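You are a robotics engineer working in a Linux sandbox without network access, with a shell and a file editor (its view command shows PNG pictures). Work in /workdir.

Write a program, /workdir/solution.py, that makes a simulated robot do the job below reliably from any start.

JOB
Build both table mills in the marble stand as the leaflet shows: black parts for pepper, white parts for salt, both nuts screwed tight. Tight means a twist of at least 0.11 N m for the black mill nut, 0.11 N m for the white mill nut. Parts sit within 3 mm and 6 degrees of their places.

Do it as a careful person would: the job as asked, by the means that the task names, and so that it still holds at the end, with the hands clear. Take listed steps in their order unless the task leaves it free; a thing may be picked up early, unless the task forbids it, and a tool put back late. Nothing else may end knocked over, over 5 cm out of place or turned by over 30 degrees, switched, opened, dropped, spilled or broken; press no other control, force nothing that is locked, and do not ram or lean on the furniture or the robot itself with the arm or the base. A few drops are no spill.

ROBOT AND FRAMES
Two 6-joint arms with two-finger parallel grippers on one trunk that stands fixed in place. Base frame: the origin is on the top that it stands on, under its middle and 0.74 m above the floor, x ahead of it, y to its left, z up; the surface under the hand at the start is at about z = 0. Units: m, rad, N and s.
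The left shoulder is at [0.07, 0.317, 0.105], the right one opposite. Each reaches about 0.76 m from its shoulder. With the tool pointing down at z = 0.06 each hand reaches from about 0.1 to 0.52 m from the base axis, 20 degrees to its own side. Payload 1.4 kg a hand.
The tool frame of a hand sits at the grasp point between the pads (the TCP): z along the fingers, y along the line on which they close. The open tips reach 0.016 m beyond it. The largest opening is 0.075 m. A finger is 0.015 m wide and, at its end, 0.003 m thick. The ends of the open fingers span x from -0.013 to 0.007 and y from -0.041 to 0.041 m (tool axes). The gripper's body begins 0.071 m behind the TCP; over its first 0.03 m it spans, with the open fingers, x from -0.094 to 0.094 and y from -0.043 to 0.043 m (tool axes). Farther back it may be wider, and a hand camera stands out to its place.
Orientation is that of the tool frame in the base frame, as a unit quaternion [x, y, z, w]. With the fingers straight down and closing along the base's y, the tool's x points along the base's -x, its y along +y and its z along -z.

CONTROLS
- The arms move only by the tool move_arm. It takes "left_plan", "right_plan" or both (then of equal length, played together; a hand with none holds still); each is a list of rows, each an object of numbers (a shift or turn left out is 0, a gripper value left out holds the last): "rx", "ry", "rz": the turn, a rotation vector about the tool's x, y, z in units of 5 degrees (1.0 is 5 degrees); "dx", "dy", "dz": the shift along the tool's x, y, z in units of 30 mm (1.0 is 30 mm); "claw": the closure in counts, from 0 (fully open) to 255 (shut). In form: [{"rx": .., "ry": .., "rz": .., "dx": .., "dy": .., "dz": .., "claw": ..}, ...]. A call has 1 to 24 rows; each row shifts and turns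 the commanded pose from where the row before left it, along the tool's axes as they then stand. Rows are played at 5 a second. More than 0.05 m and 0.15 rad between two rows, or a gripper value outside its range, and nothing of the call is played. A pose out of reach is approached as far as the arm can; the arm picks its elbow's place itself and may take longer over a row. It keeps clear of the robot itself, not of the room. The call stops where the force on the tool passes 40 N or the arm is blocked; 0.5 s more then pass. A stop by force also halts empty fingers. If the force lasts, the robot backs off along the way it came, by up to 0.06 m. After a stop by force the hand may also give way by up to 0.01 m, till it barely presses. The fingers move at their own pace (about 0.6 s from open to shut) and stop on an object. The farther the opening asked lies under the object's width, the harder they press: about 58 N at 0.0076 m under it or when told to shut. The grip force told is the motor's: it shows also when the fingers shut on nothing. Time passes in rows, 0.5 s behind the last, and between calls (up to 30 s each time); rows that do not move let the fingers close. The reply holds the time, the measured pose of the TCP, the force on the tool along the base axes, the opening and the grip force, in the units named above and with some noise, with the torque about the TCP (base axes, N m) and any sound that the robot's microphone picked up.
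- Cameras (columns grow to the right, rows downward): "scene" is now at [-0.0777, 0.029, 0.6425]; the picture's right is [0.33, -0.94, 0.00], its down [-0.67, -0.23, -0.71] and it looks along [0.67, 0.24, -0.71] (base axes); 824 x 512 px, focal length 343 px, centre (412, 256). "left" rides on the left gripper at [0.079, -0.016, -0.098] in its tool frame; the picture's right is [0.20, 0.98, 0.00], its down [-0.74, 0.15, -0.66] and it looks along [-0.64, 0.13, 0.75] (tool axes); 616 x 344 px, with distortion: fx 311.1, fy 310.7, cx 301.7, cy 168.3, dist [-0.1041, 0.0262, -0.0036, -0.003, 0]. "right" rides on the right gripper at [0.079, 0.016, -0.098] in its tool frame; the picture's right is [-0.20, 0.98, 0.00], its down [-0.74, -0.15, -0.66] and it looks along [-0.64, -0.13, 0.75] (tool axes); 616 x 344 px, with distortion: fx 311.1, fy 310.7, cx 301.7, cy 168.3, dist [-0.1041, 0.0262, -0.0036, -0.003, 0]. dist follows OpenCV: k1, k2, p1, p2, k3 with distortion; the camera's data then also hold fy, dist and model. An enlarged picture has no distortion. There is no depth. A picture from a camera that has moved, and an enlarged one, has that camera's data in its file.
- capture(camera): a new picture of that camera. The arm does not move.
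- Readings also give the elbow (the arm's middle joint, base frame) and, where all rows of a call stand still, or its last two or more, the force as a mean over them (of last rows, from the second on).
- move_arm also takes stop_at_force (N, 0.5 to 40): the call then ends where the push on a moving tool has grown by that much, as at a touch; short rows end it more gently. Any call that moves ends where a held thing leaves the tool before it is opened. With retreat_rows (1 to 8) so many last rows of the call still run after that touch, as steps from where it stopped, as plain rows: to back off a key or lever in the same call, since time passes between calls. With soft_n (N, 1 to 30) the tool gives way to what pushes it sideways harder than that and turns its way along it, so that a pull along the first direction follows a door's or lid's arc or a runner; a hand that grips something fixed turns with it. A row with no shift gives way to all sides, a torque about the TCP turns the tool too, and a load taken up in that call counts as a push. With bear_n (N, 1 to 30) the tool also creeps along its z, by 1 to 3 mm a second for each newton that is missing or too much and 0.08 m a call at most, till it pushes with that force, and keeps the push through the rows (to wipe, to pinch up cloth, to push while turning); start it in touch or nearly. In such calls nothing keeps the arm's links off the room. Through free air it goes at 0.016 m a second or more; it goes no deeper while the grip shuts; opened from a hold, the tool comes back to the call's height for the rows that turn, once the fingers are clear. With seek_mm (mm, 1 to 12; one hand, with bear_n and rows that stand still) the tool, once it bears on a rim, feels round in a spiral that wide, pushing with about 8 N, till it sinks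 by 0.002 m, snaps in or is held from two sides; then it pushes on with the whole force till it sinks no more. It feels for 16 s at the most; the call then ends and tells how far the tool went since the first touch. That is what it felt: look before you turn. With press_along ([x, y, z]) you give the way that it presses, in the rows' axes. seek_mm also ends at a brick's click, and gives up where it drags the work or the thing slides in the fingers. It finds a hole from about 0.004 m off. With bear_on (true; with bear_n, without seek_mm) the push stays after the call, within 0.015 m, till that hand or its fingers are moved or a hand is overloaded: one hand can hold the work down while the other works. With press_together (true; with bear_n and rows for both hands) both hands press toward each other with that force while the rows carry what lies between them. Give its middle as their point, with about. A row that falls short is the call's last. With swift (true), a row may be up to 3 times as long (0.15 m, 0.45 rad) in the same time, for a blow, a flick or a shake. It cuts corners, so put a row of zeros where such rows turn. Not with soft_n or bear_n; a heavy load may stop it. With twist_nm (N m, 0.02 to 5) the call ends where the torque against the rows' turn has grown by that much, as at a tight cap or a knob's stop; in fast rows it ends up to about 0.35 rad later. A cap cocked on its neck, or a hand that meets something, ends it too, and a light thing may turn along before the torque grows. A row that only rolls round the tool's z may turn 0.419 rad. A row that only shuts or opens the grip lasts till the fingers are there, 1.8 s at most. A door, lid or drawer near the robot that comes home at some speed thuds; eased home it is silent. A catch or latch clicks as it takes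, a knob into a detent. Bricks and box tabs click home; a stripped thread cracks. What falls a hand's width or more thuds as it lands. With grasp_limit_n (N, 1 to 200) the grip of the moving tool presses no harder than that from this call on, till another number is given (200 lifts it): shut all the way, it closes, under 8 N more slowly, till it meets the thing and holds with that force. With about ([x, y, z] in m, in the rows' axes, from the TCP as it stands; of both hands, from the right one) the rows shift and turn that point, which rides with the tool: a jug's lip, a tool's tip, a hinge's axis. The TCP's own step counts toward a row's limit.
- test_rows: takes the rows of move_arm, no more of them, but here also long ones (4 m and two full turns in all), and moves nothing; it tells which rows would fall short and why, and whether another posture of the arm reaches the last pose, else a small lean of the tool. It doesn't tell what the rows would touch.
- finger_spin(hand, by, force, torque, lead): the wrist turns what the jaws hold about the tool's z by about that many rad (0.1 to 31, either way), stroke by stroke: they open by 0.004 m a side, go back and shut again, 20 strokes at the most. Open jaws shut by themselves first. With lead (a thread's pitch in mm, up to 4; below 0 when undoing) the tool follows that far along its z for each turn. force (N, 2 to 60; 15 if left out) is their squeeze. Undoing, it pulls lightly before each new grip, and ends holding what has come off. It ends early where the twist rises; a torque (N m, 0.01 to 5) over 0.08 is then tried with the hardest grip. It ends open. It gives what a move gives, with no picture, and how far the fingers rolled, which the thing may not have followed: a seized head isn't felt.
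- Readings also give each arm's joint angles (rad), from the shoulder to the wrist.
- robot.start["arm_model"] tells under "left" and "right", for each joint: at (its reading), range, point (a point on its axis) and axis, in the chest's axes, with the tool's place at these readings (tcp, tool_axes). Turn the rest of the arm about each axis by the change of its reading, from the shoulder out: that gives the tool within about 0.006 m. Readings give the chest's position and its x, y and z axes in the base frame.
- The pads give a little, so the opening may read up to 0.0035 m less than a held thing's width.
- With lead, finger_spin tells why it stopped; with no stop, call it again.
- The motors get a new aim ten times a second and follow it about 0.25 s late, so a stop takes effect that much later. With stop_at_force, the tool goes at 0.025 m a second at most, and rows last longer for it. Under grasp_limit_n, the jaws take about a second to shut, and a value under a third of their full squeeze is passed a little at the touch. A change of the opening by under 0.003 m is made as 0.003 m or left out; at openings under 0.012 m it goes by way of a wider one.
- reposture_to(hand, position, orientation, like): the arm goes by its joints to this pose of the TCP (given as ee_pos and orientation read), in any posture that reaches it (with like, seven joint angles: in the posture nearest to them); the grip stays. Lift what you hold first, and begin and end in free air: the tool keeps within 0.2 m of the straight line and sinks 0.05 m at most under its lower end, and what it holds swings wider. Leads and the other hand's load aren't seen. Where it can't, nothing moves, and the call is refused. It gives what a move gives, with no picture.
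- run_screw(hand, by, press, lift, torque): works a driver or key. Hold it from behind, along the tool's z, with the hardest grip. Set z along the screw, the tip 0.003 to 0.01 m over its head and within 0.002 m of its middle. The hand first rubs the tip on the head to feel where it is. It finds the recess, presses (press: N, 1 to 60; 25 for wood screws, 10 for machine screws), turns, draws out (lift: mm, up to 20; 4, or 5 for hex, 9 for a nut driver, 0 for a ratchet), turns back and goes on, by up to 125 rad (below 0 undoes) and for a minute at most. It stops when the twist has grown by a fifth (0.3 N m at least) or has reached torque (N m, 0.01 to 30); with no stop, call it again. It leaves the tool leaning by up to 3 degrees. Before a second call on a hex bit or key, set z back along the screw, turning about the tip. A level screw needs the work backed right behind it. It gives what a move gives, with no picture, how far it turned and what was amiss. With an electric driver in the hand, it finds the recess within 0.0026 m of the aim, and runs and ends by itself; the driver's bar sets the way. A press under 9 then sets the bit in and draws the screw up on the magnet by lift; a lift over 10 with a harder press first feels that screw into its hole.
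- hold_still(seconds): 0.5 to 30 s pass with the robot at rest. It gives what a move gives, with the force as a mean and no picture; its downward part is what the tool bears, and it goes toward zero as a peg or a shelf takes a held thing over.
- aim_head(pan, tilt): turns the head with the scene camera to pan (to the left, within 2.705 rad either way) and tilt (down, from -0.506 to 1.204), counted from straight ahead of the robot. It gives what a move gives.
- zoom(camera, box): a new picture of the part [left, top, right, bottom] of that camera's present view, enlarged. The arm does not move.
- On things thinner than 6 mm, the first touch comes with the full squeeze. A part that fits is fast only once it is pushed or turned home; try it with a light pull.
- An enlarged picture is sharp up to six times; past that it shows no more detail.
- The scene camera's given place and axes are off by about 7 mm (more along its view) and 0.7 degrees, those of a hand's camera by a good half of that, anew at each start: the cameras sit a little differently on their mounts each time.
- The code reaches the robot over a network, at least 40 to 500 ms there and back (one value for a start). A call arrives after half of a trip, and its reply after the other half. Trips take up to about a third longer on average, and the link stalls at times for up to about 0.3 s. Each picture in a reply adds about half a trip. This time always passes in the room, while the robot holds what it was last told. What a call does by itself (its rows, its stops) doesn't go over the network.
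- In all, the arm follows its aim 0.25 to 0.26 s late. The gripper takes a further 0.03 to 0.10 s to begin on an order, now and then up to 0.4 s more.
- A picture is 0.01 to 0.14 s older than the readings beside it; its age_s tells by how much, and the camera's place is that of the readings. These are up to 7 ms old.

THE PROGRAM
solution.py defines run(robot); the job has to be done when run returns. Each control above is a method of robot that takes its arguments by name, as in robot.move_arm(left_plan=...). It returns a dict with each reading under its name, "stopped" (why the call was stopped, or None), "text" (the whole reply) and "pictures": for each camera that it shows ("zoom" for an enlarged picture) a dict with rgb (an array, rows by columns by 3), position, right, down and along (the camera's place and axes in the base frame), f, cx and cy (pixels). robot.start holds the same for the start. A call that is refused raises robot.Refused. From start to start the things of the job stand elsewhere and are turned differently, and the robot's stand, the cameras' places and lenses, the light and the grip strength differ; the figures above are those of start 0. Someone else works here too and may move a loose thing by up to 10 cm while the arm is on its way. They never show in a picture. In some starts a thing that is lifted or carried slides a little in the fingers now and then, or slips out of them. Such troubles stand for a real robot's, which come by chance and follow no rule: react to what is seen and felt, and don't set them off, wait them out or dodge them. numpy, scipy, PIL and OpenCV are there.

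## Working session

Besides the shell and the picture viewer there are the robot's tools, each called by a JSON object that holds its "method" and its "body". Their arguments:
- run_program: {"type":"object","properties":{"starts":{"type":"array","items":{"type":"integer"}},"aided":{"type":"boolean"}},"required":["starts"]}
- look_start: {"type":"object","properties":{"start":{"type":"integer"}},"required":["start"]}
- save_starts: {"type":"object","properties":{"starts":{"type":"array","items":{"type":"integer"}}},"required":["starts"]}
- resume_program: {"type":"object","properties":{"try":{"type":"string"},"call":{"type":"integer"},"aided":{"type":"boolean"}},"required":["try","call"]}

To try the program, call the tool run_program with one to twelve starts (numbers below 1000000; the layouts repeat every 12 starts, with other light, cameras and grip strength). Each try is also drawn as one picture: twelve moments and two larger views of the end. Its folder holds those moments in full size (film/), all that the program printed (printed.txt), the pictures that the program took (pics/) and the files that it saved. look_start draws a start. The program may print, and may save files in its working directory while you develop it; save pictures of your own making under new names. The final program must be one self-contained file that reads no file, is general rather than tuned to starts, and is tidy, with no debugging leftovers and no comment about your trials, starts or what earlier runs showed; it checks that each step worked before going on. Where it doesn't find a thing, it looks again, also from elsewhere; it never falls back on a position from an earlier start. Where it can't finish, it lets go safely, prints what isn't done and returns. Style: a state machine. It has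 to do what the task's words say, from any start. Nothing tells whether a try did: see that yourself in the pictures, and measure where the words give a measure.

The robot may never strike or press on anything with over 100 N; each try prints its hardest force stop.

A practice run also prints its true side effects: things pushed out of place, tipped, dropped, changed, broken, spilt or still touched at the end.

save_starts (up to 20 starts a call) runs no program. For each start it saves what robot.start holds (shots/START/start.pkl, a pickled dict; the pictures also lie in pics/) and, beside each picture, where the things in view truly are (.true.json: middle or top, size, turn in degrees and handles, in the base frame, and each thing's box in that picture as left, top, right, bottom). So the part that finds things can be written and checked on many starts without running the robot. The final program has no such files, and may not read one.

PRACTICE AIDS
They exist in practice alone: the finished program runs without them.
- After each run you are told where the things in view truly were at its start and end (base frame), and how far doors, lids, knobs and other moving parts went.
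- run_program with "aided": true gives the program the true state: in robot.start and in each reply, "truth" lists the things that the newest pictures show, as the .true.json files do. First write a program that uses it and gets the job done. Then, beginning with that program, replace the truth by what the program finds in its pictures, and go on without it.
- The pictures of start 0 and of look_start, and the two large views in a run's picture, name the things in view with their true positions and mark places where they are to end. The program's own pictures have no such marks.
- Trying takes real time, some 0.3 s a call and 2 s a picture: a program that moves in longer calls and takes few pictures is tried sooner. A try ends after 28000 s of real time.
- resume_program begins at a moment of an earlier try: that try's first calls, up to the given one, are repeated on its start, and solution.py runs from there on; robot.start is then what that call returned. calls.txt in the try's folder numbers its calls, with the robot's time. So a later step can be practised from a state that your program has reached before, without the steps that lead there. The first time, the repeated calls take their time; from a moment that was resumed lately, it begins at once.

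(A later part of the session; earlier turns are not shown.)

```bash
cd /workdir; ls dev; wc -l dev/p*.py; df -h /workdir | tail -1
```

```text
__pycache__
bak10
bak11
bak6
bak7
bak8
bak9
build.sh
cl.sh
crops.py
dbg.py
ds.py
e1.py
e2.py
e3.py
e4.py
e5.py
e6.py
ed.py
emu.py
exp_aided1.py
final.py
final_032.py
first.py
g.sh
geo.py
gr.py
hc.py
jars.pkl
jl.sh
kin0.py
lay.py
lg.sh
lib0.py
lint.py
log.txt
mill.py
mont.py
ov.py
ovs.py
p1_base.py
p2_vision.py
p3_arm.py
p4_world.py
p5_survey.py
p6_plan.py
p7_scout.py
p8_pick.py
p9_fit.py
p9_job.py
pics.py
plot.py
rec.py
rep.py
rs.sh
show.py
sm.py
stub.py
stub_inject.py
t1.py
t10.py
t11.py
t12.py
t13.py
t14.py
t15.py
t16.py
t17.py
t18.py
t19.py
t2.py
t20.py
t21.py
t22.py
t23.py
t24.py
t25.py
t26.py
t27.py
t28.py
t29.py
t3.py
t30.py
t31.py
t32.py
t33.py
t34.py
t35.py
t36.py
t37.py
t38.py
t39.py
t4.py
t40.py
t41.py
t42.py
t43.py
t44.py
t45.py
t46.py
t47.py
t48.py
t49.py
t5.py
t50.py
t51.py
t52.py
t53.py
t54.py
t55.py
t56.py
t57.py
t58.py
t59.py
t6.py
t60.py
t61.py
t62.py
t7.py
t8.py
t9.py
vt.py
wrapl.py
   130 dev/p1_base.py
   515 dev/p2_vision.py
   350 dev/p3_arm.py
   178 dev/p4_world.py
   417 dev/p5_survey.py
   159 dev/p6_plan.py
   110 dev/p7_scout.py
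   391 dev/p8_pick.py
   445 dev/p9_fit.py
   197 dev/p9_job.py
    16 dev/pics.py
     8 dev/plot.py
  2916 total
/dev/vda        252G   48G   34G  59% /
```

```bash
cd /workdir/dev; cat p9_fit.py
```

```text
# ---------------------------------------------------------------------------------- fitting parts in

class Gauge:
    """Tells where a part is in its mill's frame. Each camera measures well across its line of sight."""

    def __init__(self, crew, mill, kind):
        self.crew, self.arm, self.mill, self.kind, self.part = crew, crew.left, mill, kind, SHAPES[kind]
        self.key = 0.044 if kind == "crown" else 0.0        # the height on the part that has to meet its mate
        self.cameras, self.vantages = [self.arm.camera], []
        self.seen, self.bias = {}, {}       # by camera: where it sees the mill, and how it misplaces the held part
        self.place, self.scores = None, []  # of the last reading
        self.frame = Pose(mill.well)        # the mill, in the left arm's readings
        self.neighbours = [(other.shape, Pose(other.well - mill.well))
                           for other in crew.world.mills if other.parts and other is not mill]
        place = crew.world.stand.shifted(-mill.well)
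        stand = Block(place.point(STAND.corners) / MM,
                      [(place.point(line) / MM, weight) for line, weight in STAND.lines])
        if kind == "jar":
            self.base, self.span, self.marks = stand, (-0.02, 0.02), np.array(circle(0, 0, 0.01, 0.05))
        else:
            self.base = mill.shapes[STEPS.index(kind) - 1]
            self.span, self.marks = (0.02, 0.16), np.array(circle(0, 0, 0.07, 0.028) + circle(0, 0, 0.15, 0.02))
        self.scene = Group([(self.base, ORIGIN)] + self.neighbours + [(stand, ORIGIN)] * (kind != "jar"))

    def expected(self):
        return self.frame.inverse() * self.arm.pose * self.arm.grip

    def fingers(self, place):
        """The left fingers for a camera that sees the mill at `place`."""
        return [(shape, place * self.frame.inverse() * pose) for shape, pose in self.arm.fingers()]

    def screens(self, camera, place):
        """What may hide mill or part from this camera, which sees the mill at `place`."""
        neighbours = [(shape, place * pose) for shape, pose in self.neighbours]
        return neighbours + [self.arm.body(0.7)] * (camera is self.crew.head)

    def fit_mill(self, camera, part, close, guesses):
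        """Fits the mill, in a picture that also holds the part, by guesses (pose, spread, tilt) till one does well."""
        place, spread, _ = guesses[0]
        part = place * part
        marks = place.point(self.marks)
        if close:
            marks = [part.on_axis(-0.025), part.on_axis(0.028), place.on_axis(GATES[self.kind][0][0] - 0.02)]
        view = camera.look(np.vstack([marks, part.point(self.part.corners)]), 2 * np.max(spread))
        screens = self.screens(camera, place) + self.fingers(place) + [(self.part, part)]
        best = None
        for guess in guesses:
            if best is None or best.score < 0.75:
                fit = Fit(view, self.base, *guess, screens, self.span).run()
                best = fit if best is None or fit.score > best.score + 0.06 else best
        return best

    def first_sight(self, camera, part):
        """Guesses for the mill, from a picture of the whole stand. A camera errs most in where it points."""
        own = camera is self.arm.camera
        well = self.frame if own else Pose(self.mill.well)
        view = camera.look(well.point(self.scene.corners), 0.02)
        screens = self.fingers(well) + [(self.part, well * part)] + [self.arm.body(0.7)] * (not own)
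        pose = rough_fit(view, self.scene, well, screens, np.mean(self.span)).pose
        thought, seen = (place.on_axis(np.mean(self.span)) - view.eye for place in (well, pose))
        aimed = well.turned(turn_onto(thought, seen), view.eye)
        sight = aimed.p - view.eye
        guesses = [(aimed, lopsided(sight, 0.008, 0.003), lopsided(sight, 0.05, 0.03)), (pose, 0.003, 0.02)]
        return guesses[::-1] if own else guesses

    def find_mill(self, camera, part):
        """The fit of the mill for this camera; the part should be at this pose on it."""
        own = camera is self.arm.camera
        if camera not in self.seen:
            fit = self.fit_mill(camera, part, False, self.first_sight(camera, part))
            self.seen[camera] = fit.pose
        elif own:
            fit = self.fit_mill(camera, part, False, [(self.frame, 0.003, 0.015)])
        if not own:
            guesses = [(self.seen[camera], vec(0.002, 0.002, rise), 0.004) for rise in (0.0004, 0.003)]
            fit = self.fit_mill(camera, part, self.kind != "jar", guesses)
        if fit.score < 0.45:
            del self.seen[camera]
            return None
        self.seen[camera] = fit.pose
        self.frame = fit.pose if own else self.frame
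        return fit

    def find_hand(self, camera, base, spread):
        """Where the mill would be, going by the left fingers in another camera's picture; None if they don't show."""
        tool = base.pose * self.frame.inverse() * self.arm.pose
        shape = finger_pair(1 if tool.local(base.view.eye)[1] > 0 else -1, self.arm.opening)
        screens = self.screens(camera, base.pose) + [(self.base, base.pose), (self.part, base.pose * self.expected())]
        fit = Fit(base.view, shape, tool, spread, 0.015, screens).run()
        self.hand = fit  #DBG
        return fit.pose * tool.inverse() * base.pose if fit.score > 0.5 else None

    def find_part(self, camera, base, guess, sights, held):
        """Fits the part in the mill's picture; near the line on which another camera saw it, if one did."""
        shape, jar = self.part, self.kind == "jar"
        narrow, wide, tilt = (0.008, 0.014, 0.1) if jar else (0.003, 0.012, 0.04)
        for guess, eye, _ in list(sights.values())[:1]:
            line = base.pose.R @ (guess.p - eye)
            narrow, wide, tilt = lopsided(line, 0.003, 0.001), lopsided(line, 0.012, 0.002), 0.03
            if self.kind == "spring" and held:
                shape, narrow = SPRING_END, narrow + lopsided(base.pose.axis, 0.0015, 0.0)
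        hand = held and not jar and self.find_hand(camera, base, wide)
        place = hand or base.pose
        screens = self.screens(camera, base.pose) + self.fingers(place) + [(self.base, base.pose)]
        searches = [(wide, 0.42 if jar else 0.52)] if held else []
        if hand or jar or not held or len(self.scores) > 1:
            searches.insert(0, (narrow, 0.36 if held and (jar or shape is SPRING_END) else 0.42))
        for spread, least in searches:
            fit = Fit(base.view, shape, place * guess, spread, tilt, screens).run()
            if fit.score > least:
                return fit
        return None

    def read(self, resting=None):
        """The part's pose: of the held part, or of one that should be `resting` at this height."""
        arm, sights, held = self.arm, {}, resting is None
        expected = self.expected if held else lambda: Pose(UP * resting)
        for camera in self.cameras:
            own = camera is arm.camera
            if own and self.kind == "jar":
                if held:
                    arm.review_grip()
                continue
            base = self.find_mill(camera, expected())
            if own and held:
                part = arm.review_grip([(self.base, self.frame)])
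            else:
                part = base and self.find_part(camera, base, expected(), sights, held)
            if base and part:
                eye = base.pose.local(base.view.eye)
                sights[camera] = base.pose.inverse() * part.pose, eye, min(base.score, part.score)
            self.log(camera, base, base and part)  #DBG
        self.scores = [score for *_, score in sights.values()]
        if not sights:
            raise Gone(f"the {self.kind} is not seen at the {self.mill}")
        if held and len(sights) == 1:
            sights = {camera: (pose.shifted(-self.bias.get(camera, np.zeros(3))), *rest)
                      for camera, (pose, *rest) in sights.items()}
        play = 0.004 if held else 0.0005 if self.kind == "nut" else 0.0015
        pose = self.place = self.fuse(sights.values(), expected(), play)
        if held:
            if len(sights) > 1:
                self.bias = {camera: seen.on_axis(self.key) - pose.on_axis(self.key)
                             for camera, (seen, *_) in sights.items()}
            part = arm.pose * arm.grip
            self.frame = Pose.along(part.p, self.frame.R @ (expected().axis + UP - pose.axis))
            self.frame = self.frame.shifted(part.on_axis(self.key) - self.frame.point(pose.on_axis(self.key)))
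        return pose

    def sees(self, resting, witnesses):
        """Whether this many cameras see the part about this height, one of them clearly."""
            self.read(resting)
        return len(self.scores) >= witnesses and max(self.scores) > 0.56

    def fuse(self, sights, prior, play):
        """Joins the cameras' poses, each weighed by what it can tell, with a prior that has `play` sideways."""
        weights = [np.diag(1 / vec(play, play, 0.006) ** 2)], [np.eye(3) / 0.06 ** 2]
        values = [prior.on_axis(self.key)], [prior.axis]
        for pose, eye, score in sights:
            distance, way = norm(pose.p - eye), unit(pose.on_axis(self.key) - eye)
            along, sideways = np.outer(way, way), np.outer(*[unit(np.cross(way, UP))] * 2)
            blur, depth_blur = 0.00015 + 0.0005 * distance, 0.015 * distance
            weights[0].append(score ** 2 * ((np.eye(3) - along) / blur ** 2 + along / depth_blur ** 2))
            weights[1].append(score ** 2 * (sideways / 0.01 ** 2 + (np.eye(3) - sideways) / 0.04 ** 2))
            values[0].append(pose.on_axis(self.key))
            values[1].append(pose.axis)
        point, axis = (np.linalg.solve(sum(W), sum(w @ v for w, v in zip(W, V))) for W, V in zip(weights, values))
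        return Pose.along(point - unit(axis) * self.key, unit(axis))

    @property
    def spot(self):
        """How far off the mill's axis the part was last seen."""
        return at_height(self.place.on_axis(self.key), 0)

    def tool_for(self, height, spot):
        """The tool's pose that brings the held part squarely to this height."""
        held = self.arm.pose * self.arm.grip
        turn, key = turn_onto(held.axis, self.frame.axis), held.on_axis(self.key)
        turn *= np.clip(1 - 0.012 / (norm(turn) + 1e-9), 0, 1)
        return self.arm.pose.turned(turn, key).shifted(spot + UP * (height + self.key) - self.frame.local(key))


class Aim:
    """Where a mill's axis lies in a gauge's readings, which are a little off; each try at a gate tells more."""

    SPOTS = np.stack(grid(*[np.linspace(-4, 4, 33) * MM] * 2, [0.0]), axis=1)

    def __init__(self):
        self.belief = (1 + (norm(self.SPOTS) / (1.6 * MM)) ** 2) ** -2.5

    def chances(self, spots, play):
        """Of getting through from each of these spots, for each place that the axis may have."""
        return 0.5 + 0.5 * np.tanh((play - cdist(spots, self.SPOTS)) / (0.5 * MM))

    def best(self, play):
        return self.SPOTS[np.argmax(self.chances(self.SPOTS, play) @ self.belief)]

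    def note(self, spot, play, passed):
        chance = self.chances(spot[None], play)[0]
        self.belief *= 0.15 + (chance if passed else 1 - chance)


class Fitter:
    """Fits the part in the left hand into its mill, and screws nuts down."""

    PUSH = 0.0055       # how far past a gate a part is told to go
    SAFE = 20           # N; the force that stops a part's moves over a mill
    SWING = 1.6         # of one stroke at a nut
    NUT_HOLD, NUT_OPENING = 0.007, 0.04

    def __init__(self, crew):
        self.crew, self.world, self.arm = crew, crew.world, crew.left

    def berth(self, mill, kind, grip):
        """A posture that holds a part, gripped like this, over its mill; None if there is none."""
        if grip.axis[2] > -0.7 or grip.axis[0] > 0.05 or abs(grip.local(TIPS)[2] - HOLDS[kind]) > 0.015:
            return None
        spins = TURNS + self.crew.chance.uniform(0, 0.17)
        stations = [(HOVERS[kind], 0.0), (GATES[kind][0][0], 0.0), (RELEASES[kind] + 0.003, 0.0)]
        stations += [(SEATS[kind], -self.SWING * share) for share in (0.33, 0.67, 1.0)] * (kind == "nut")
        upright = Pose.along(np.zeros(3), grip.axis).R.T
        R = np.array([[rot(UP * (spin + swing)) @ upright for _, swing in stations] for spin in spins])
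        p = mill.well + np.array([UP * height for height, _ in stations]) - R @ grip.p
        planner = self.crew.planner(self.arm, 2 * SHAPES[kind].radius + 0.02, without=(mill, STAND))
        q, slack, room = planner.judge(p, R)
        cost = planner.discomfort(slack, room) + 0.5 * np.abs(q[:, 0, 5] + q[:, -1, 5])
        if kind == "jar":
            cost += 1.5 * planner.hiding(q[:, 1], mill.well + circle(0, 0, 0.014, 0.04)[::4], self.crew.head.whole.eye)
        else:       # the left camera should look across the right one, which looks along y
            cost += 0.8 * unit(R[:, 0] @ self.arm.camera.sight * vec(1, 1, 0))[:, 1] ** 2
        order = [i for i in np.argsort(cost)[:8] if room[i] > 0]
        allowed = (i for i in order if self.arm.reaches(list(map(Pose, p[i], R[i]))))
        return q[next(allowed, order[0]), 0] if order else None

    def approach(self, mill, kind, posture):
        """Brings the left hand over a mill and has that watched."""
        self.crew.travel(self.arm, posture)
        gauge = Gauge(self.crew, mill, kind)
        self.watch(gauge)
        return gauge

    def watch(self, gauge):
        """Brings the right camera to a new place that shows the mill from the side; if need be, the head helps."""
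        crew, mill, jar = self.crew, gauge.mill, gauge.kind == "jar"
        heights = (0.1, 0.125, 0.148, 0.155 + gauge.part.height / 2)
        shaft = [(0.02 * (-1) ** i, 0, z) for i, z in enumerate(heights)]
        points = mill.well + (circle(0, 0, 0.014, 0.03)[:40:5] if jar else shaft)
        others = [other.well for other in self.world.mills if other.parts and other is not mill]
        screens = self.world.solids(without=(mill, STAND)) + [self.arm.body(0.5)]
        screens += [(drum(18, 160), Pose(well)) for well in others]
        partner = crew.head.whole.eye if jar else self.arm.pose.point(self.arm.camera.place)
        for leans in ((0.25, 0.4, 0.55), (0.6, 0.75, 0.9))[not jar:]:
            posture = crew.planner(crew.right, WIDEST).vantage(points, screens, others, leans, partner, gauge.vantages)
            if posture is not None:
                break
        gauge.cameras, gauge.seen = [self.arm.camera], {}
        if jar or posture is None or gauge.vantages:
            gauge.cameras.append(crew.head)
        if posture is not None:
            gauge.cameras.insert(1, crew.right.camera)
            crew.right.open(WIDEST)
            crew.travel(crew.right, posture)
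            gauge.vantages.append(crew.right.pose.point(crew.right.camera.place))

    def hover(self, mill, kind, height):
        """Opens the left hand; gives a posture over the mill from which it could grip the part at this height."""
        self.arm.open(2 * SHAPES[kind].radius + 0.02)
        for lean in (0.35, 0.45, 0.55, 0.65)[kind == "jar":]:
            posture = self.berth(mill, kind, tips_at(UP * height, pointing(0.0, lean)).inverse())
            if posture is not None:
                return posture
        raise Trouble(f"the left hand cannot get at the {kind} of the {mill}")

    def move_part(self, gauge, height, aim):
        """Moves the part to this height and toward the aim; a small miss only in part, as the joints stick and slip."""
        miss = gauge.spot - aim
        goal = gauge.tool_for(height, aim + 0.3 * miss * (norm(miss) < 0.0025))
        self.arm.slide(goal, step=0.006, stop_at_force=self.SAFE)
        self.arm.check_load()
        gauge.read()

    def align(self, gauge, gate, aim, play):
        """Brings the part in line just over a gate, sinking a little with each correction."""
        tolerance = max(0.8 * play, 0.9 * MM)
        for clear in (0.011, 0.008, 0.006, 0.005, 0.004, 0.004, 0.004, None):
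            miss, tilt, over = norm(gauge.spot - aim), angle_between(gauge.place.axis, UP), gauge.place.p[2] - gate
            if max(miss / tolerance, tilt / 0.035) < (1 if clear else 2.5) and 0.001 < over < 0.009:
                return
            if clear:
                self.move_part(gauge, gate + np.clip(over, 0.004, clear), aim)
        raise Trouble(f"the {gauge.kind} does not come in line with the {gauge.mill}")

    def peck(self, gauge, rise, shift, sink):
        """Lifts the part, shifts it and pushes it down; tells whether the force stopped that."""
        steps = [UP * rise * t for t in (0, 0.5, 1)] + [shift + UP * (rise - sink * t) for t in (0, 0, 0.4, 0.7, 1)]
        stopped = self.arm.play(self.arm.rows([self.arm.pose.shifted(step) for step in steps]), stop_at_force=self.SAFE)
        self.arm.check_load()
        if angle_between(gauge.read().axis, UP) > 0.3:
            raise Trouble(f"the {gauge.kind} has turned in the fingers")
        return stopped

    def pass_gate(self, gauge, gate, play, aim):
        """Tries the part at a gate with short pushes, each time where it most likely gets through."""
        for _ in range(4):
            self.align(gauge, gate, aim.best(play), play)
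            if play > 3 * MM:
                return
            rise, sink = 0.0, gauge.place.p[2] - gate + self.PUSH
            for _ in range(4):
                stopped = self.peck(gauge, rise, 0.8 * (aim.best(play) - gauge.spot), sink)
                passed = gauge.place.p[2] < gate - 0.002
                aim.note(gauge.spot, play, passed)
                if passed:
                    return
                if stopped:
                    break
                rise = sink = self.PUSH + 0.004
            self.lift(gauge, 0.005 + self.PUSH * (not stopped))
        raise Trouble(f"the {gauge.kind} keeps catching on the {gauge.mill}")

    def lift(self, gauge, rise):
        self.arm.slide(self.arm.pose.shifted(UP * rise), step=0.004)
        gauge.read()

    def sight(self, gauge):
        """The first reading of the held part, by two cameras; for a jar, one will do in the end."""
        for attempt in range(5):
            if attempt in (2, 4):
                self.watch(gauge)
            self.arm.check_load()
                gauge.read()
            if len(gauge.scores) > (gauge.kind != "jar" or attempt < 2):
                return gauge.place
        raise Trouble(f"no two cameras see the {gauge.kind} over the {gauge.mill}")

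    def insert(self, gauge):
        """Takes the part through its gates and down to where it is let go; higher if it has slid up in the fingers."""
        kind, aim, height = gauge.kind, Aim(), self.sight(gauge).p[2]
        for gate, play in GATES[kind]:
            if gate < height + 0.003:
                self.pass_gate(gauge, gate, play, aim)
        slid = np.clip(HOLDS[kind] - self.arm.grip.local(TIPS)[2], 0, 0.005) * (kind in ("spring", "cone"))
        if gauge.place.p[2] > RELEASES[kind] + slid + 0.0015:
            goal = gauge.tool_for(RELEASES[kind] + slid - 0.001, (gauge.spot + aim.best(play)) / 2)
            self.arm.slide(goal, step=0.004, stop_at_force=12)

    def fit_in(self, gauge):
        arm, kind = self.arm, gauge.kind
        self.insert(gauge)
        if kind == "nut":
            self.start_thread(gauge)
        arm.let_go()
        gauge.mill.add(kind)
        if kind != "nut":
            arm.slide(arm.pose.shifted(-arm.pose.axis * 0.05), step=0.008)

    def seated(self, gauge, witnesses):
        """Whether a part sits in its place, rather than at a gate. At least this many cameras have to see it."""
        low = SEATS[gauge.kind]
        high, places = RELEASES["nut"] if gauge.kind == "nut" else low, {}
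        for attempt in range(3):
            if attempt:
                self.watch(gauge)
            for height in [high] + [gate for gate, _ in GATES[gauge.kind] if gate > high + 0.005]:
                if max(places, default=0.0) < 1.2 and gauge.sees(height, witnesses):
                    places[sum(gauge.scores) + 0.1 * (height == high)] = gauge.place
            if places:
                place = gauge.place = places[max(places)]
                in_line = norm(place.p[:2]) < 0.004 and angle_between(place.axis, UP) < 0.1
                return in_line and low - 0.007 < place.p[2] < high + 0.003
        raise Gone(f"the {gauge.kind} is not seen on the {gauge.mill}")

    def arc(self, frame, angle, step):
        """The poses that turn the hand about the mill's axis."""
        return [self.arm.pose.turned(frame.axis * turn, frame.p)
                for turn in np.linspace(0, angle, int(abs(angle) / step) + 2)]

    def pressed_stroke(self, frame, press, twist):
        """Presses the held nut along the mill's axis and turns it; tells whether the twist stopped that at once."""
        arm, before = self.arm, self.arm.pose
        down = [float(v) for v in -frame.axis @ arm.pose.R]
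        rows = arm.rows([arm.pose] * 5 + self.arc(frame, -self.SWING, 0.085))
        stopped = arm.play(rows, bear_n=press, press_along=down, twist_nm=twist)
        if not stopped:
            arm.slide(arm.pose.shifted(UP * press * 0.4 * MM))
        self.turned = norm(rotvec_of(arm.pose.R @ before.R.T))  #DBG
        return stopped and norm(rotvec_of(arm.pose.R @ before.R.T)) < 0.35

    def start_thread(self, gauge):
        """Turns the nut onto its thread, and tries it with a light pull."""
        self.pressed_stroke(gauge.frame, 5, 0.3)
        self.arm.check_load()
        self.arm.slide(self.arm.pose.shifted(UP * 0.004), step=0.002, stop_at_force=10)
        if gauge.read().p[2] > RELEASES["nut"] + 0.0015:
            raise Trouble(f"the nut did not take the thread of the {gauge.mill}")
        self.arm.slide(self.arm.pose.shifted(-UP * 0.003), step=0.002, stop_at_force=8)

    def aim_at_nut(self, gauge, height, axes):
        """Sets the open fingers round the nut; tells how high the nut is."""
        for _ in range(5):
            height = gauge.read(resting=height).p[2]
            goal = tips_at(gauge.frame.on_axis(height + self.NUT_HOLD), axes)
            miss = norm(goal.p - self.arm.pose.p)
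            if miss > 0.0015:
                self.arm.slide(goal, step=0.005, stop_at_force=12 if miss > 0.004 else None)
            if miss < 0.004 and norm(goal.p - self.arm.pose.p) < 0.002:
                return height
        raise Trouble(f"the fingers do not get round the nut of the {gauge.mill}")

    def screw(self, mill):
        """Runs the nut down with light strokes; then presses, so that the jar holds, and turns till the twist rises."""
        self.crew.travel(self.arm, self.hover(mill, "nut", self.NUT_HOLD))
        arm, gauge = self.arm, Gauge(self.crew, mill, "nut")
        arm.open(self.NUT_OPENING)
        heights = [gauge.read(resting=RELEASES["nut"] - 0.003).p[2]]
        axes = rot(turn_onto(UP, gauge.frame.axis)) @ arm.pose.R
        heights.append(self.aim_at_nut(gauge, heights[-1], axes))
        while heights[-1] > SEATS["nut"] + 0.0011 and (len(heights) < 8 or heights[-1] < heights[-7] - 0.0005):
            arc = self.arc(gauge.frame, -self.SWING, 0.146)
            rows = [arm.claw_row(0.0), *arm.rows(arc), arm.claw_row(self.NUT_OPENING), *arm.rows(arc[::-1])]
            arm.play(rows, grasp_limit_n=GRIP_FORCE)
            self.report(heights[-1], False, False)  #DBG
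            heights.append(self.aim_at_nut(gauge, heights[-1], axes))
        stops, nut = 0, Thing("nut", mill.colour, Pose(mill.well))
        for press in np.minimum(np.linspace(13, 25, 30), 19):
            arm.take(nut, gauge.frame * Pose(UP * heights[-1]), GRIP_FORCE + 10)
            stops = stops + 1 if self.pressed_stroke(gauge.frame, press, 0.33) else 0
            self.report(heights[-1], press, stops)  #DBG
            arm.open(self.NUT_OPENING)
            arm.load = None
            if stops == 2:
                if heights[-1] > SEATS["nut"] + 0.002:
                    raise Trouble(f"the nut of the {mill} jams above its seat")
                arm.slide(arm.pose.shifted(0.04 * UP - 0.02 * arm.pose.axis), step=0.01)
                mill.tight = True
                return
            back = rotvec_of(axes @ arm.pose.R.T) @ gauge.frame.axis
            lift = UP * max(0.0, heights[-1] + self.NUT_HOLD + 0.002 - gauge.frame.local(arm.pose.point(TIPS))[2])
            arm.play(arm.rows([arm.pose] + [pose.shifted(lift) for pose in self.arc(gauge.frame, back, 0.146)]))
            heights.append(self.aim_at_nut(gauge, heights[-1], axes))
        raise Trouble(f"the nut of the {mill} does not get tight")
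```

```bash
cd /workdir/dev; cat p1_base.py p4_world.py
```

```text
"""Builds a pepper mill and a salt mill in their marble stand.

The left hand assembles. The right hand fetches what the left cannot reach and lends its camera
for a view from the side. Lengths are in m and angles in rad, unless a name or a note says mm.
"""
import contextlib
import copy
import itertools
import re

import cv2
import numpy as np
from scipy import ndimage
from scipy.linalg import block_diag
from scipy.sparse.csgraph import shortest_path
from scipy.spatial import ConvexHull, QhullError
from scipy.spatial.distance import cdist
from scipy.spatial.transform import Rotation

MM = 0.001
UP = np.array([0.0, 0.0, 1.0])


class Trouble(Exception):
    """A step did not work; the state machine decides what is tried next."""


UNRECKONABLE = (ValueError, IndexError, QhullError, cv2.error)      # a picture left nothing to reckon with


# ---------------------------------------------------------------------------------- geometry

def vec(*values):
    return np.array(values, float)


def norm(v):
    return np.sqrt(np.einsum("...i,...i", v, v))


def unit(v):
    return v / np.maximum(norm(v), 1e-12)[..., None]


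def wrap(angle):
    return (angle + np.pi) % (2 * np.pi) - np.pi


def level(angle):
    """The level direction with this bearing."""
    return vec(np.cos(angle), np.sin(angle), 0.0)


def bearing(v):
    return np.arctan2(v[..., 1], v[..., 0])


def at_height(point, z):
    return vec(point[0], point[1], z)


def grid(*ranges):
    return [values.ravel() for values in np.meshgrid(*ranges, indexing="ij")]


def rot(rotvec):
    return Rotation.from_rotvec(rotvec).as_matrix()


def rotvec_of(matrix):
    return Rotation.from_matrix(matrix).as_rotvec()


def angle_between(a, b):
    return np.arctan2(norm(np.cross(a, b)), np.sum(a * b, axis=-1))


def turn_onto(a, b):
    """The shortest turn that takes direction a to direction b, as a rotation vector."""
    axis = np.cross(a, b)
    if norm(axis) < 1e-9:
        axis = np.cross(a, vec(0.6, 0.8, 0.0))
    return unit(axis) * angle_between(a, b)


def lopsided(way, along, across):
    """An ellipsoid, as a matrix, that reaches `along` this way and `across` all others."""
    return across * np.eye(3) + (along - across) * np.outer(unit(way), unit(way))


class Pose:
    """A place p and axes R (as columns)."""

    def __init__(self, p, R=None):
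        self.p = np.array(p, float)
        self.R = np.eye(3) if R is None else np.array(R, float)

    @staticmethod
    def along(p, axis):
        return Pose(p, rot(turn_onto(UP, axis)))

    @property
    def axis(self):
        return self.R[:, 2]

    def point(self, local):
        return np.asarray(local) @ self.R.T + self.p

    def local(self, points):
        return (np.asarray(points) - self.p) @ self.R

    def on_axis(self, height):
        return self.p + self.axis * height

    def __mul__(self, other):
        return Pose(self.point(other.p), self.R @ other.R)

    def inverse(self):
        return Pose(-self.p @ self.R, self.R.T)

    def shifted(self, shift):
        return Pose(self.p + shift, self.R)

    def turned(self, rotvec, about):
        R = rot(rotvec)
        return Pose(about + R @ (self.p - about), R @ self.R)


ORIGIN = Pose(np.zeros(3))



# ---------------------------------------------------------------------------------- the world

COLOURS = ("black", "white")
STEPS = ("jar", "spring", "ring", "cone", "crown", "nut")       # the leaflet's order
STEEL = ("spring", "crown")                                     # these fit either mill


class Thing:
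    """A part of a mill; its pose has its origin in the middle of the part's underside."""

    def __init__(self, kind, colour, pose, score=1.0):
        self.kind, self.colour, self.pose, self.score = kind, "steel" if kind in STEEL else colour, pose, score
        self.shape, self.tries = SHAPES[kind], 0
        self.rough = False      # whether it was only seen from afar by a hand's camera that had no bearings
        self.shunned = []       # the tool's axes in the grasps that were tried on it
        self.sightings = {}     # by arm: its pose in that arm's readings
        self.opening = min(2 * self.shape.radius + 0.02, WIDEST)

    def __str__(self):
        return f"{self.colour} {self.kind}"

    @property
    def label(self):
        return self.kind, self.colour

    @property
    def middle(self):
        return self.pose.on_axis(self.shape.height / 2)

    def middle_for(self, arm):
        """Its middle in this arm's readings, as far as that is known."""
        return self.sightings.get(arm, self.pose).on_axis(self.shape.height / 2)

    @property
    def upright(self):
        return self.pose.axis[2] > 0.7

    @property
    def lying(self):
        return abs(self.pose.axis[2]) <= 0.7

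    @property
    def rest_height(self):
        """How high its middle is over what it rests on."""
        return self.shape.radius if self.lying else self.shape.height / 2

    def rest_at(self, middle):
        """Squares its pose to standing or lying, with its middle here."""
        axis = unit(self.pose.axis * (vec(1, 1, 0) if self.lying else UP))
        axis = axis * (-1 if self.shape.reversible and axis[2] < 0 else 1)
        self.pose = Pose.along(middle - axis * self.shape.height / 2, axis)

    def hidden(self, screens, eye):
        others = [(shape, pose) for shape, pose in screens if pose is not self.pose]
        return any_hides(others, self.pose.point(self.shape.corners[::4]), eye).mean() > 0.3

    def among(self, things):
        return any(self.kind == other.kind and norm(self.middle - other.middle) < 0.02 + self.shape.radius
                   for other in things)


class Mill:
    """One mill as far as it is built."""

    def __init__(self, colour):
        self.colour, self.well = colour, None
        self.checked, self.tight = True, False  # whether its last part was seen to sit right; whether its nut is tight
        self.parts, self.shapes = [], []        # with each part, the shape of all up to it

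    def __str__(self):
        return "pepper mill" if self.colour == "black" else "salt mill"

    @property
    def shape(self):
        return self.shapes[-1]

    def add(self, kind):
        self.shapes.append(self.shape.topped(SHAPES[kind], SEATS[kind]) if self.parts else SHAPES[kind])
        self.parts.append(kind)
        self.checked = False

    def remove(self):
        del self.parts[-1], self.shapes[-1]
        self.checked = True

    def needs(self):
        """The (kind, colour) of the parts that are still to come, in their order."""
        return [(kind, "steel" if kind in STEEL else self.colour) for kind in STEPS[len(self.parts):]]


class World:
    """What is known of the table, as (shape, pose) pairs and Things."""

    FEET = [(Block.slab(72, 200, 12), Pose((0.06, y, 0))) for y in (-0.3, 0.3)] + [(drum(54, 30), Pose((0.01, 0, 0)))]
    TURRETS = [(drum(42, 140), Pose((0.065, y, 0))) for y in (-0.3, 0.3)]
    MAST = (drum(38, 700), ORIGIN)
    # The robot keeps its hands out of these, which lie over its arms' plates.
    KEEP_OUT = [(Balls(np.linspace(-0.072, 0.072, 9)[:, None] * vec(0, 1, 0), np.full(9, 0.039)),
                 Pose((0.06, y, 0.041)))
                for y in (-0.3, 0.3)]

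    def __init__(self):
        self.room, self.clutter, self.loose = [], [], []
        self.stand = self.board = None
        self.mills = [Mill(colour) for colour in COLOURS]

    def fixtures(self, without=()):
        solids = self.FEET + self.room + [(STAND, self.stand)] * bool(self.stand and STAND not in without)
        return solids + [(mill.shape, Pose(mill.well)) for mill in self.mills if mill.parts and mill not in without]

    def furniture(self):
        """What stands fixed and may hide things."""
        return self.TURRETS + self.fixtures()

    def pegs(self):
        return [(PEG, self.board * Pose(peg)) for peg in PEGS] if self.board else []

    def solids(self, without=()):
        """What a hand has to keep clear of."""
        solids = self.fixtures(without) + self.clutter + self.pegs() + self.KEEP_OUT + [self.MAST]
        solids += [(BOARD, self.board)] * bool(self.board and BOARD not in without)
        return solids + [(thing.shape, thing.pose) for thing in self.loose if thing not in without]

    def landmarks(self):
        """The solids whose edges are known."""
        solids = self.furniture() + [(PLATES, ORIGIN)] + [(BOARD, self.board)] * bool(self.board)
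        solids = [(shape, pose) for shape, pose in solids if (shape.lines if isinstance(shape, Block) else shape.rims)]
        return solids[::-1] + [(thing.shape, thing.pose) for thing in self.loose if not thing.rough]

    def replace(self, old, new):
        """Notes a part that a hand has seen or put down, as resting squarely on what is under it."""
        new.rest_at(at_height(new.middle, self.floor(new.middle) + new.rest_height))
        new.tries, new.shunned, new.sightings = (old.tries, old.shunned, {}) if old else (0, [], {})
        self.loose = [thing for thing in self.loose if thing is not old] + [new]

    def slabs(self):
        return [(shape, pose) for shape, pose in ((STAND, self.stand), (BOARD, self.board)) if pose]

    def floor(self, point):
        """The height of what a part would stand on here."""
        under = [shape.height for shape, pose in self.slabs() if shape.gap(pose, at_height(point, 0.004)) < 0]
        return max(under, default=0.0)

    @staticmethod
    def within_reach(points):
        x, y = points[..., 0], points[..., 1]
        return (np.hypot(x - 0.06, np.abs(y) - 0.3) < 0.68) & (x > -0.03) & (np.hypot(x, y) > 0.085)

    def wanted(self):
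        """The (kind, colour) of each part that is not built in yet."""
        return [part for mill in self.mills for part in mill.needs()]


def less(wanted, things):
    """What remains of a list of (kind, colour) when these things are taken from it."""
    rest = list(wanted)
    for thing in things:
        if thing.label in rest:
            rest.remove(thing.label)
    return rest


def clearance(solids, centres, radii, most=0.04):
    """The least gap between any of the balls and any solid, up to `most`; balls lie along the last axis."""
    points = centres.reshape(-1, 3)
    radii = np.broadcast_to(radii, centres.shape[:-1]).ravel()
    gaps = np.full(len(points), most)
    for shape, pose in solids:
        corners = pose.point(shape.corners)
        low, high = corners.min(axis=0) - most, corners.max(axis=0) + most
        near = np.arange(len(points))
        for k in (2, 1, 0):
            near = near[(points[near, k] + radii[near] > low[k]) & (points[near, k] - radii[near] < high[k])]
        if len(near):
            gaps[near] = np.minimum(gaps[near], shape.gap(pose, points[near]) - radii[near])
    return gaps.reshape(centres.shape[:-1]).min(axis=-1)
```

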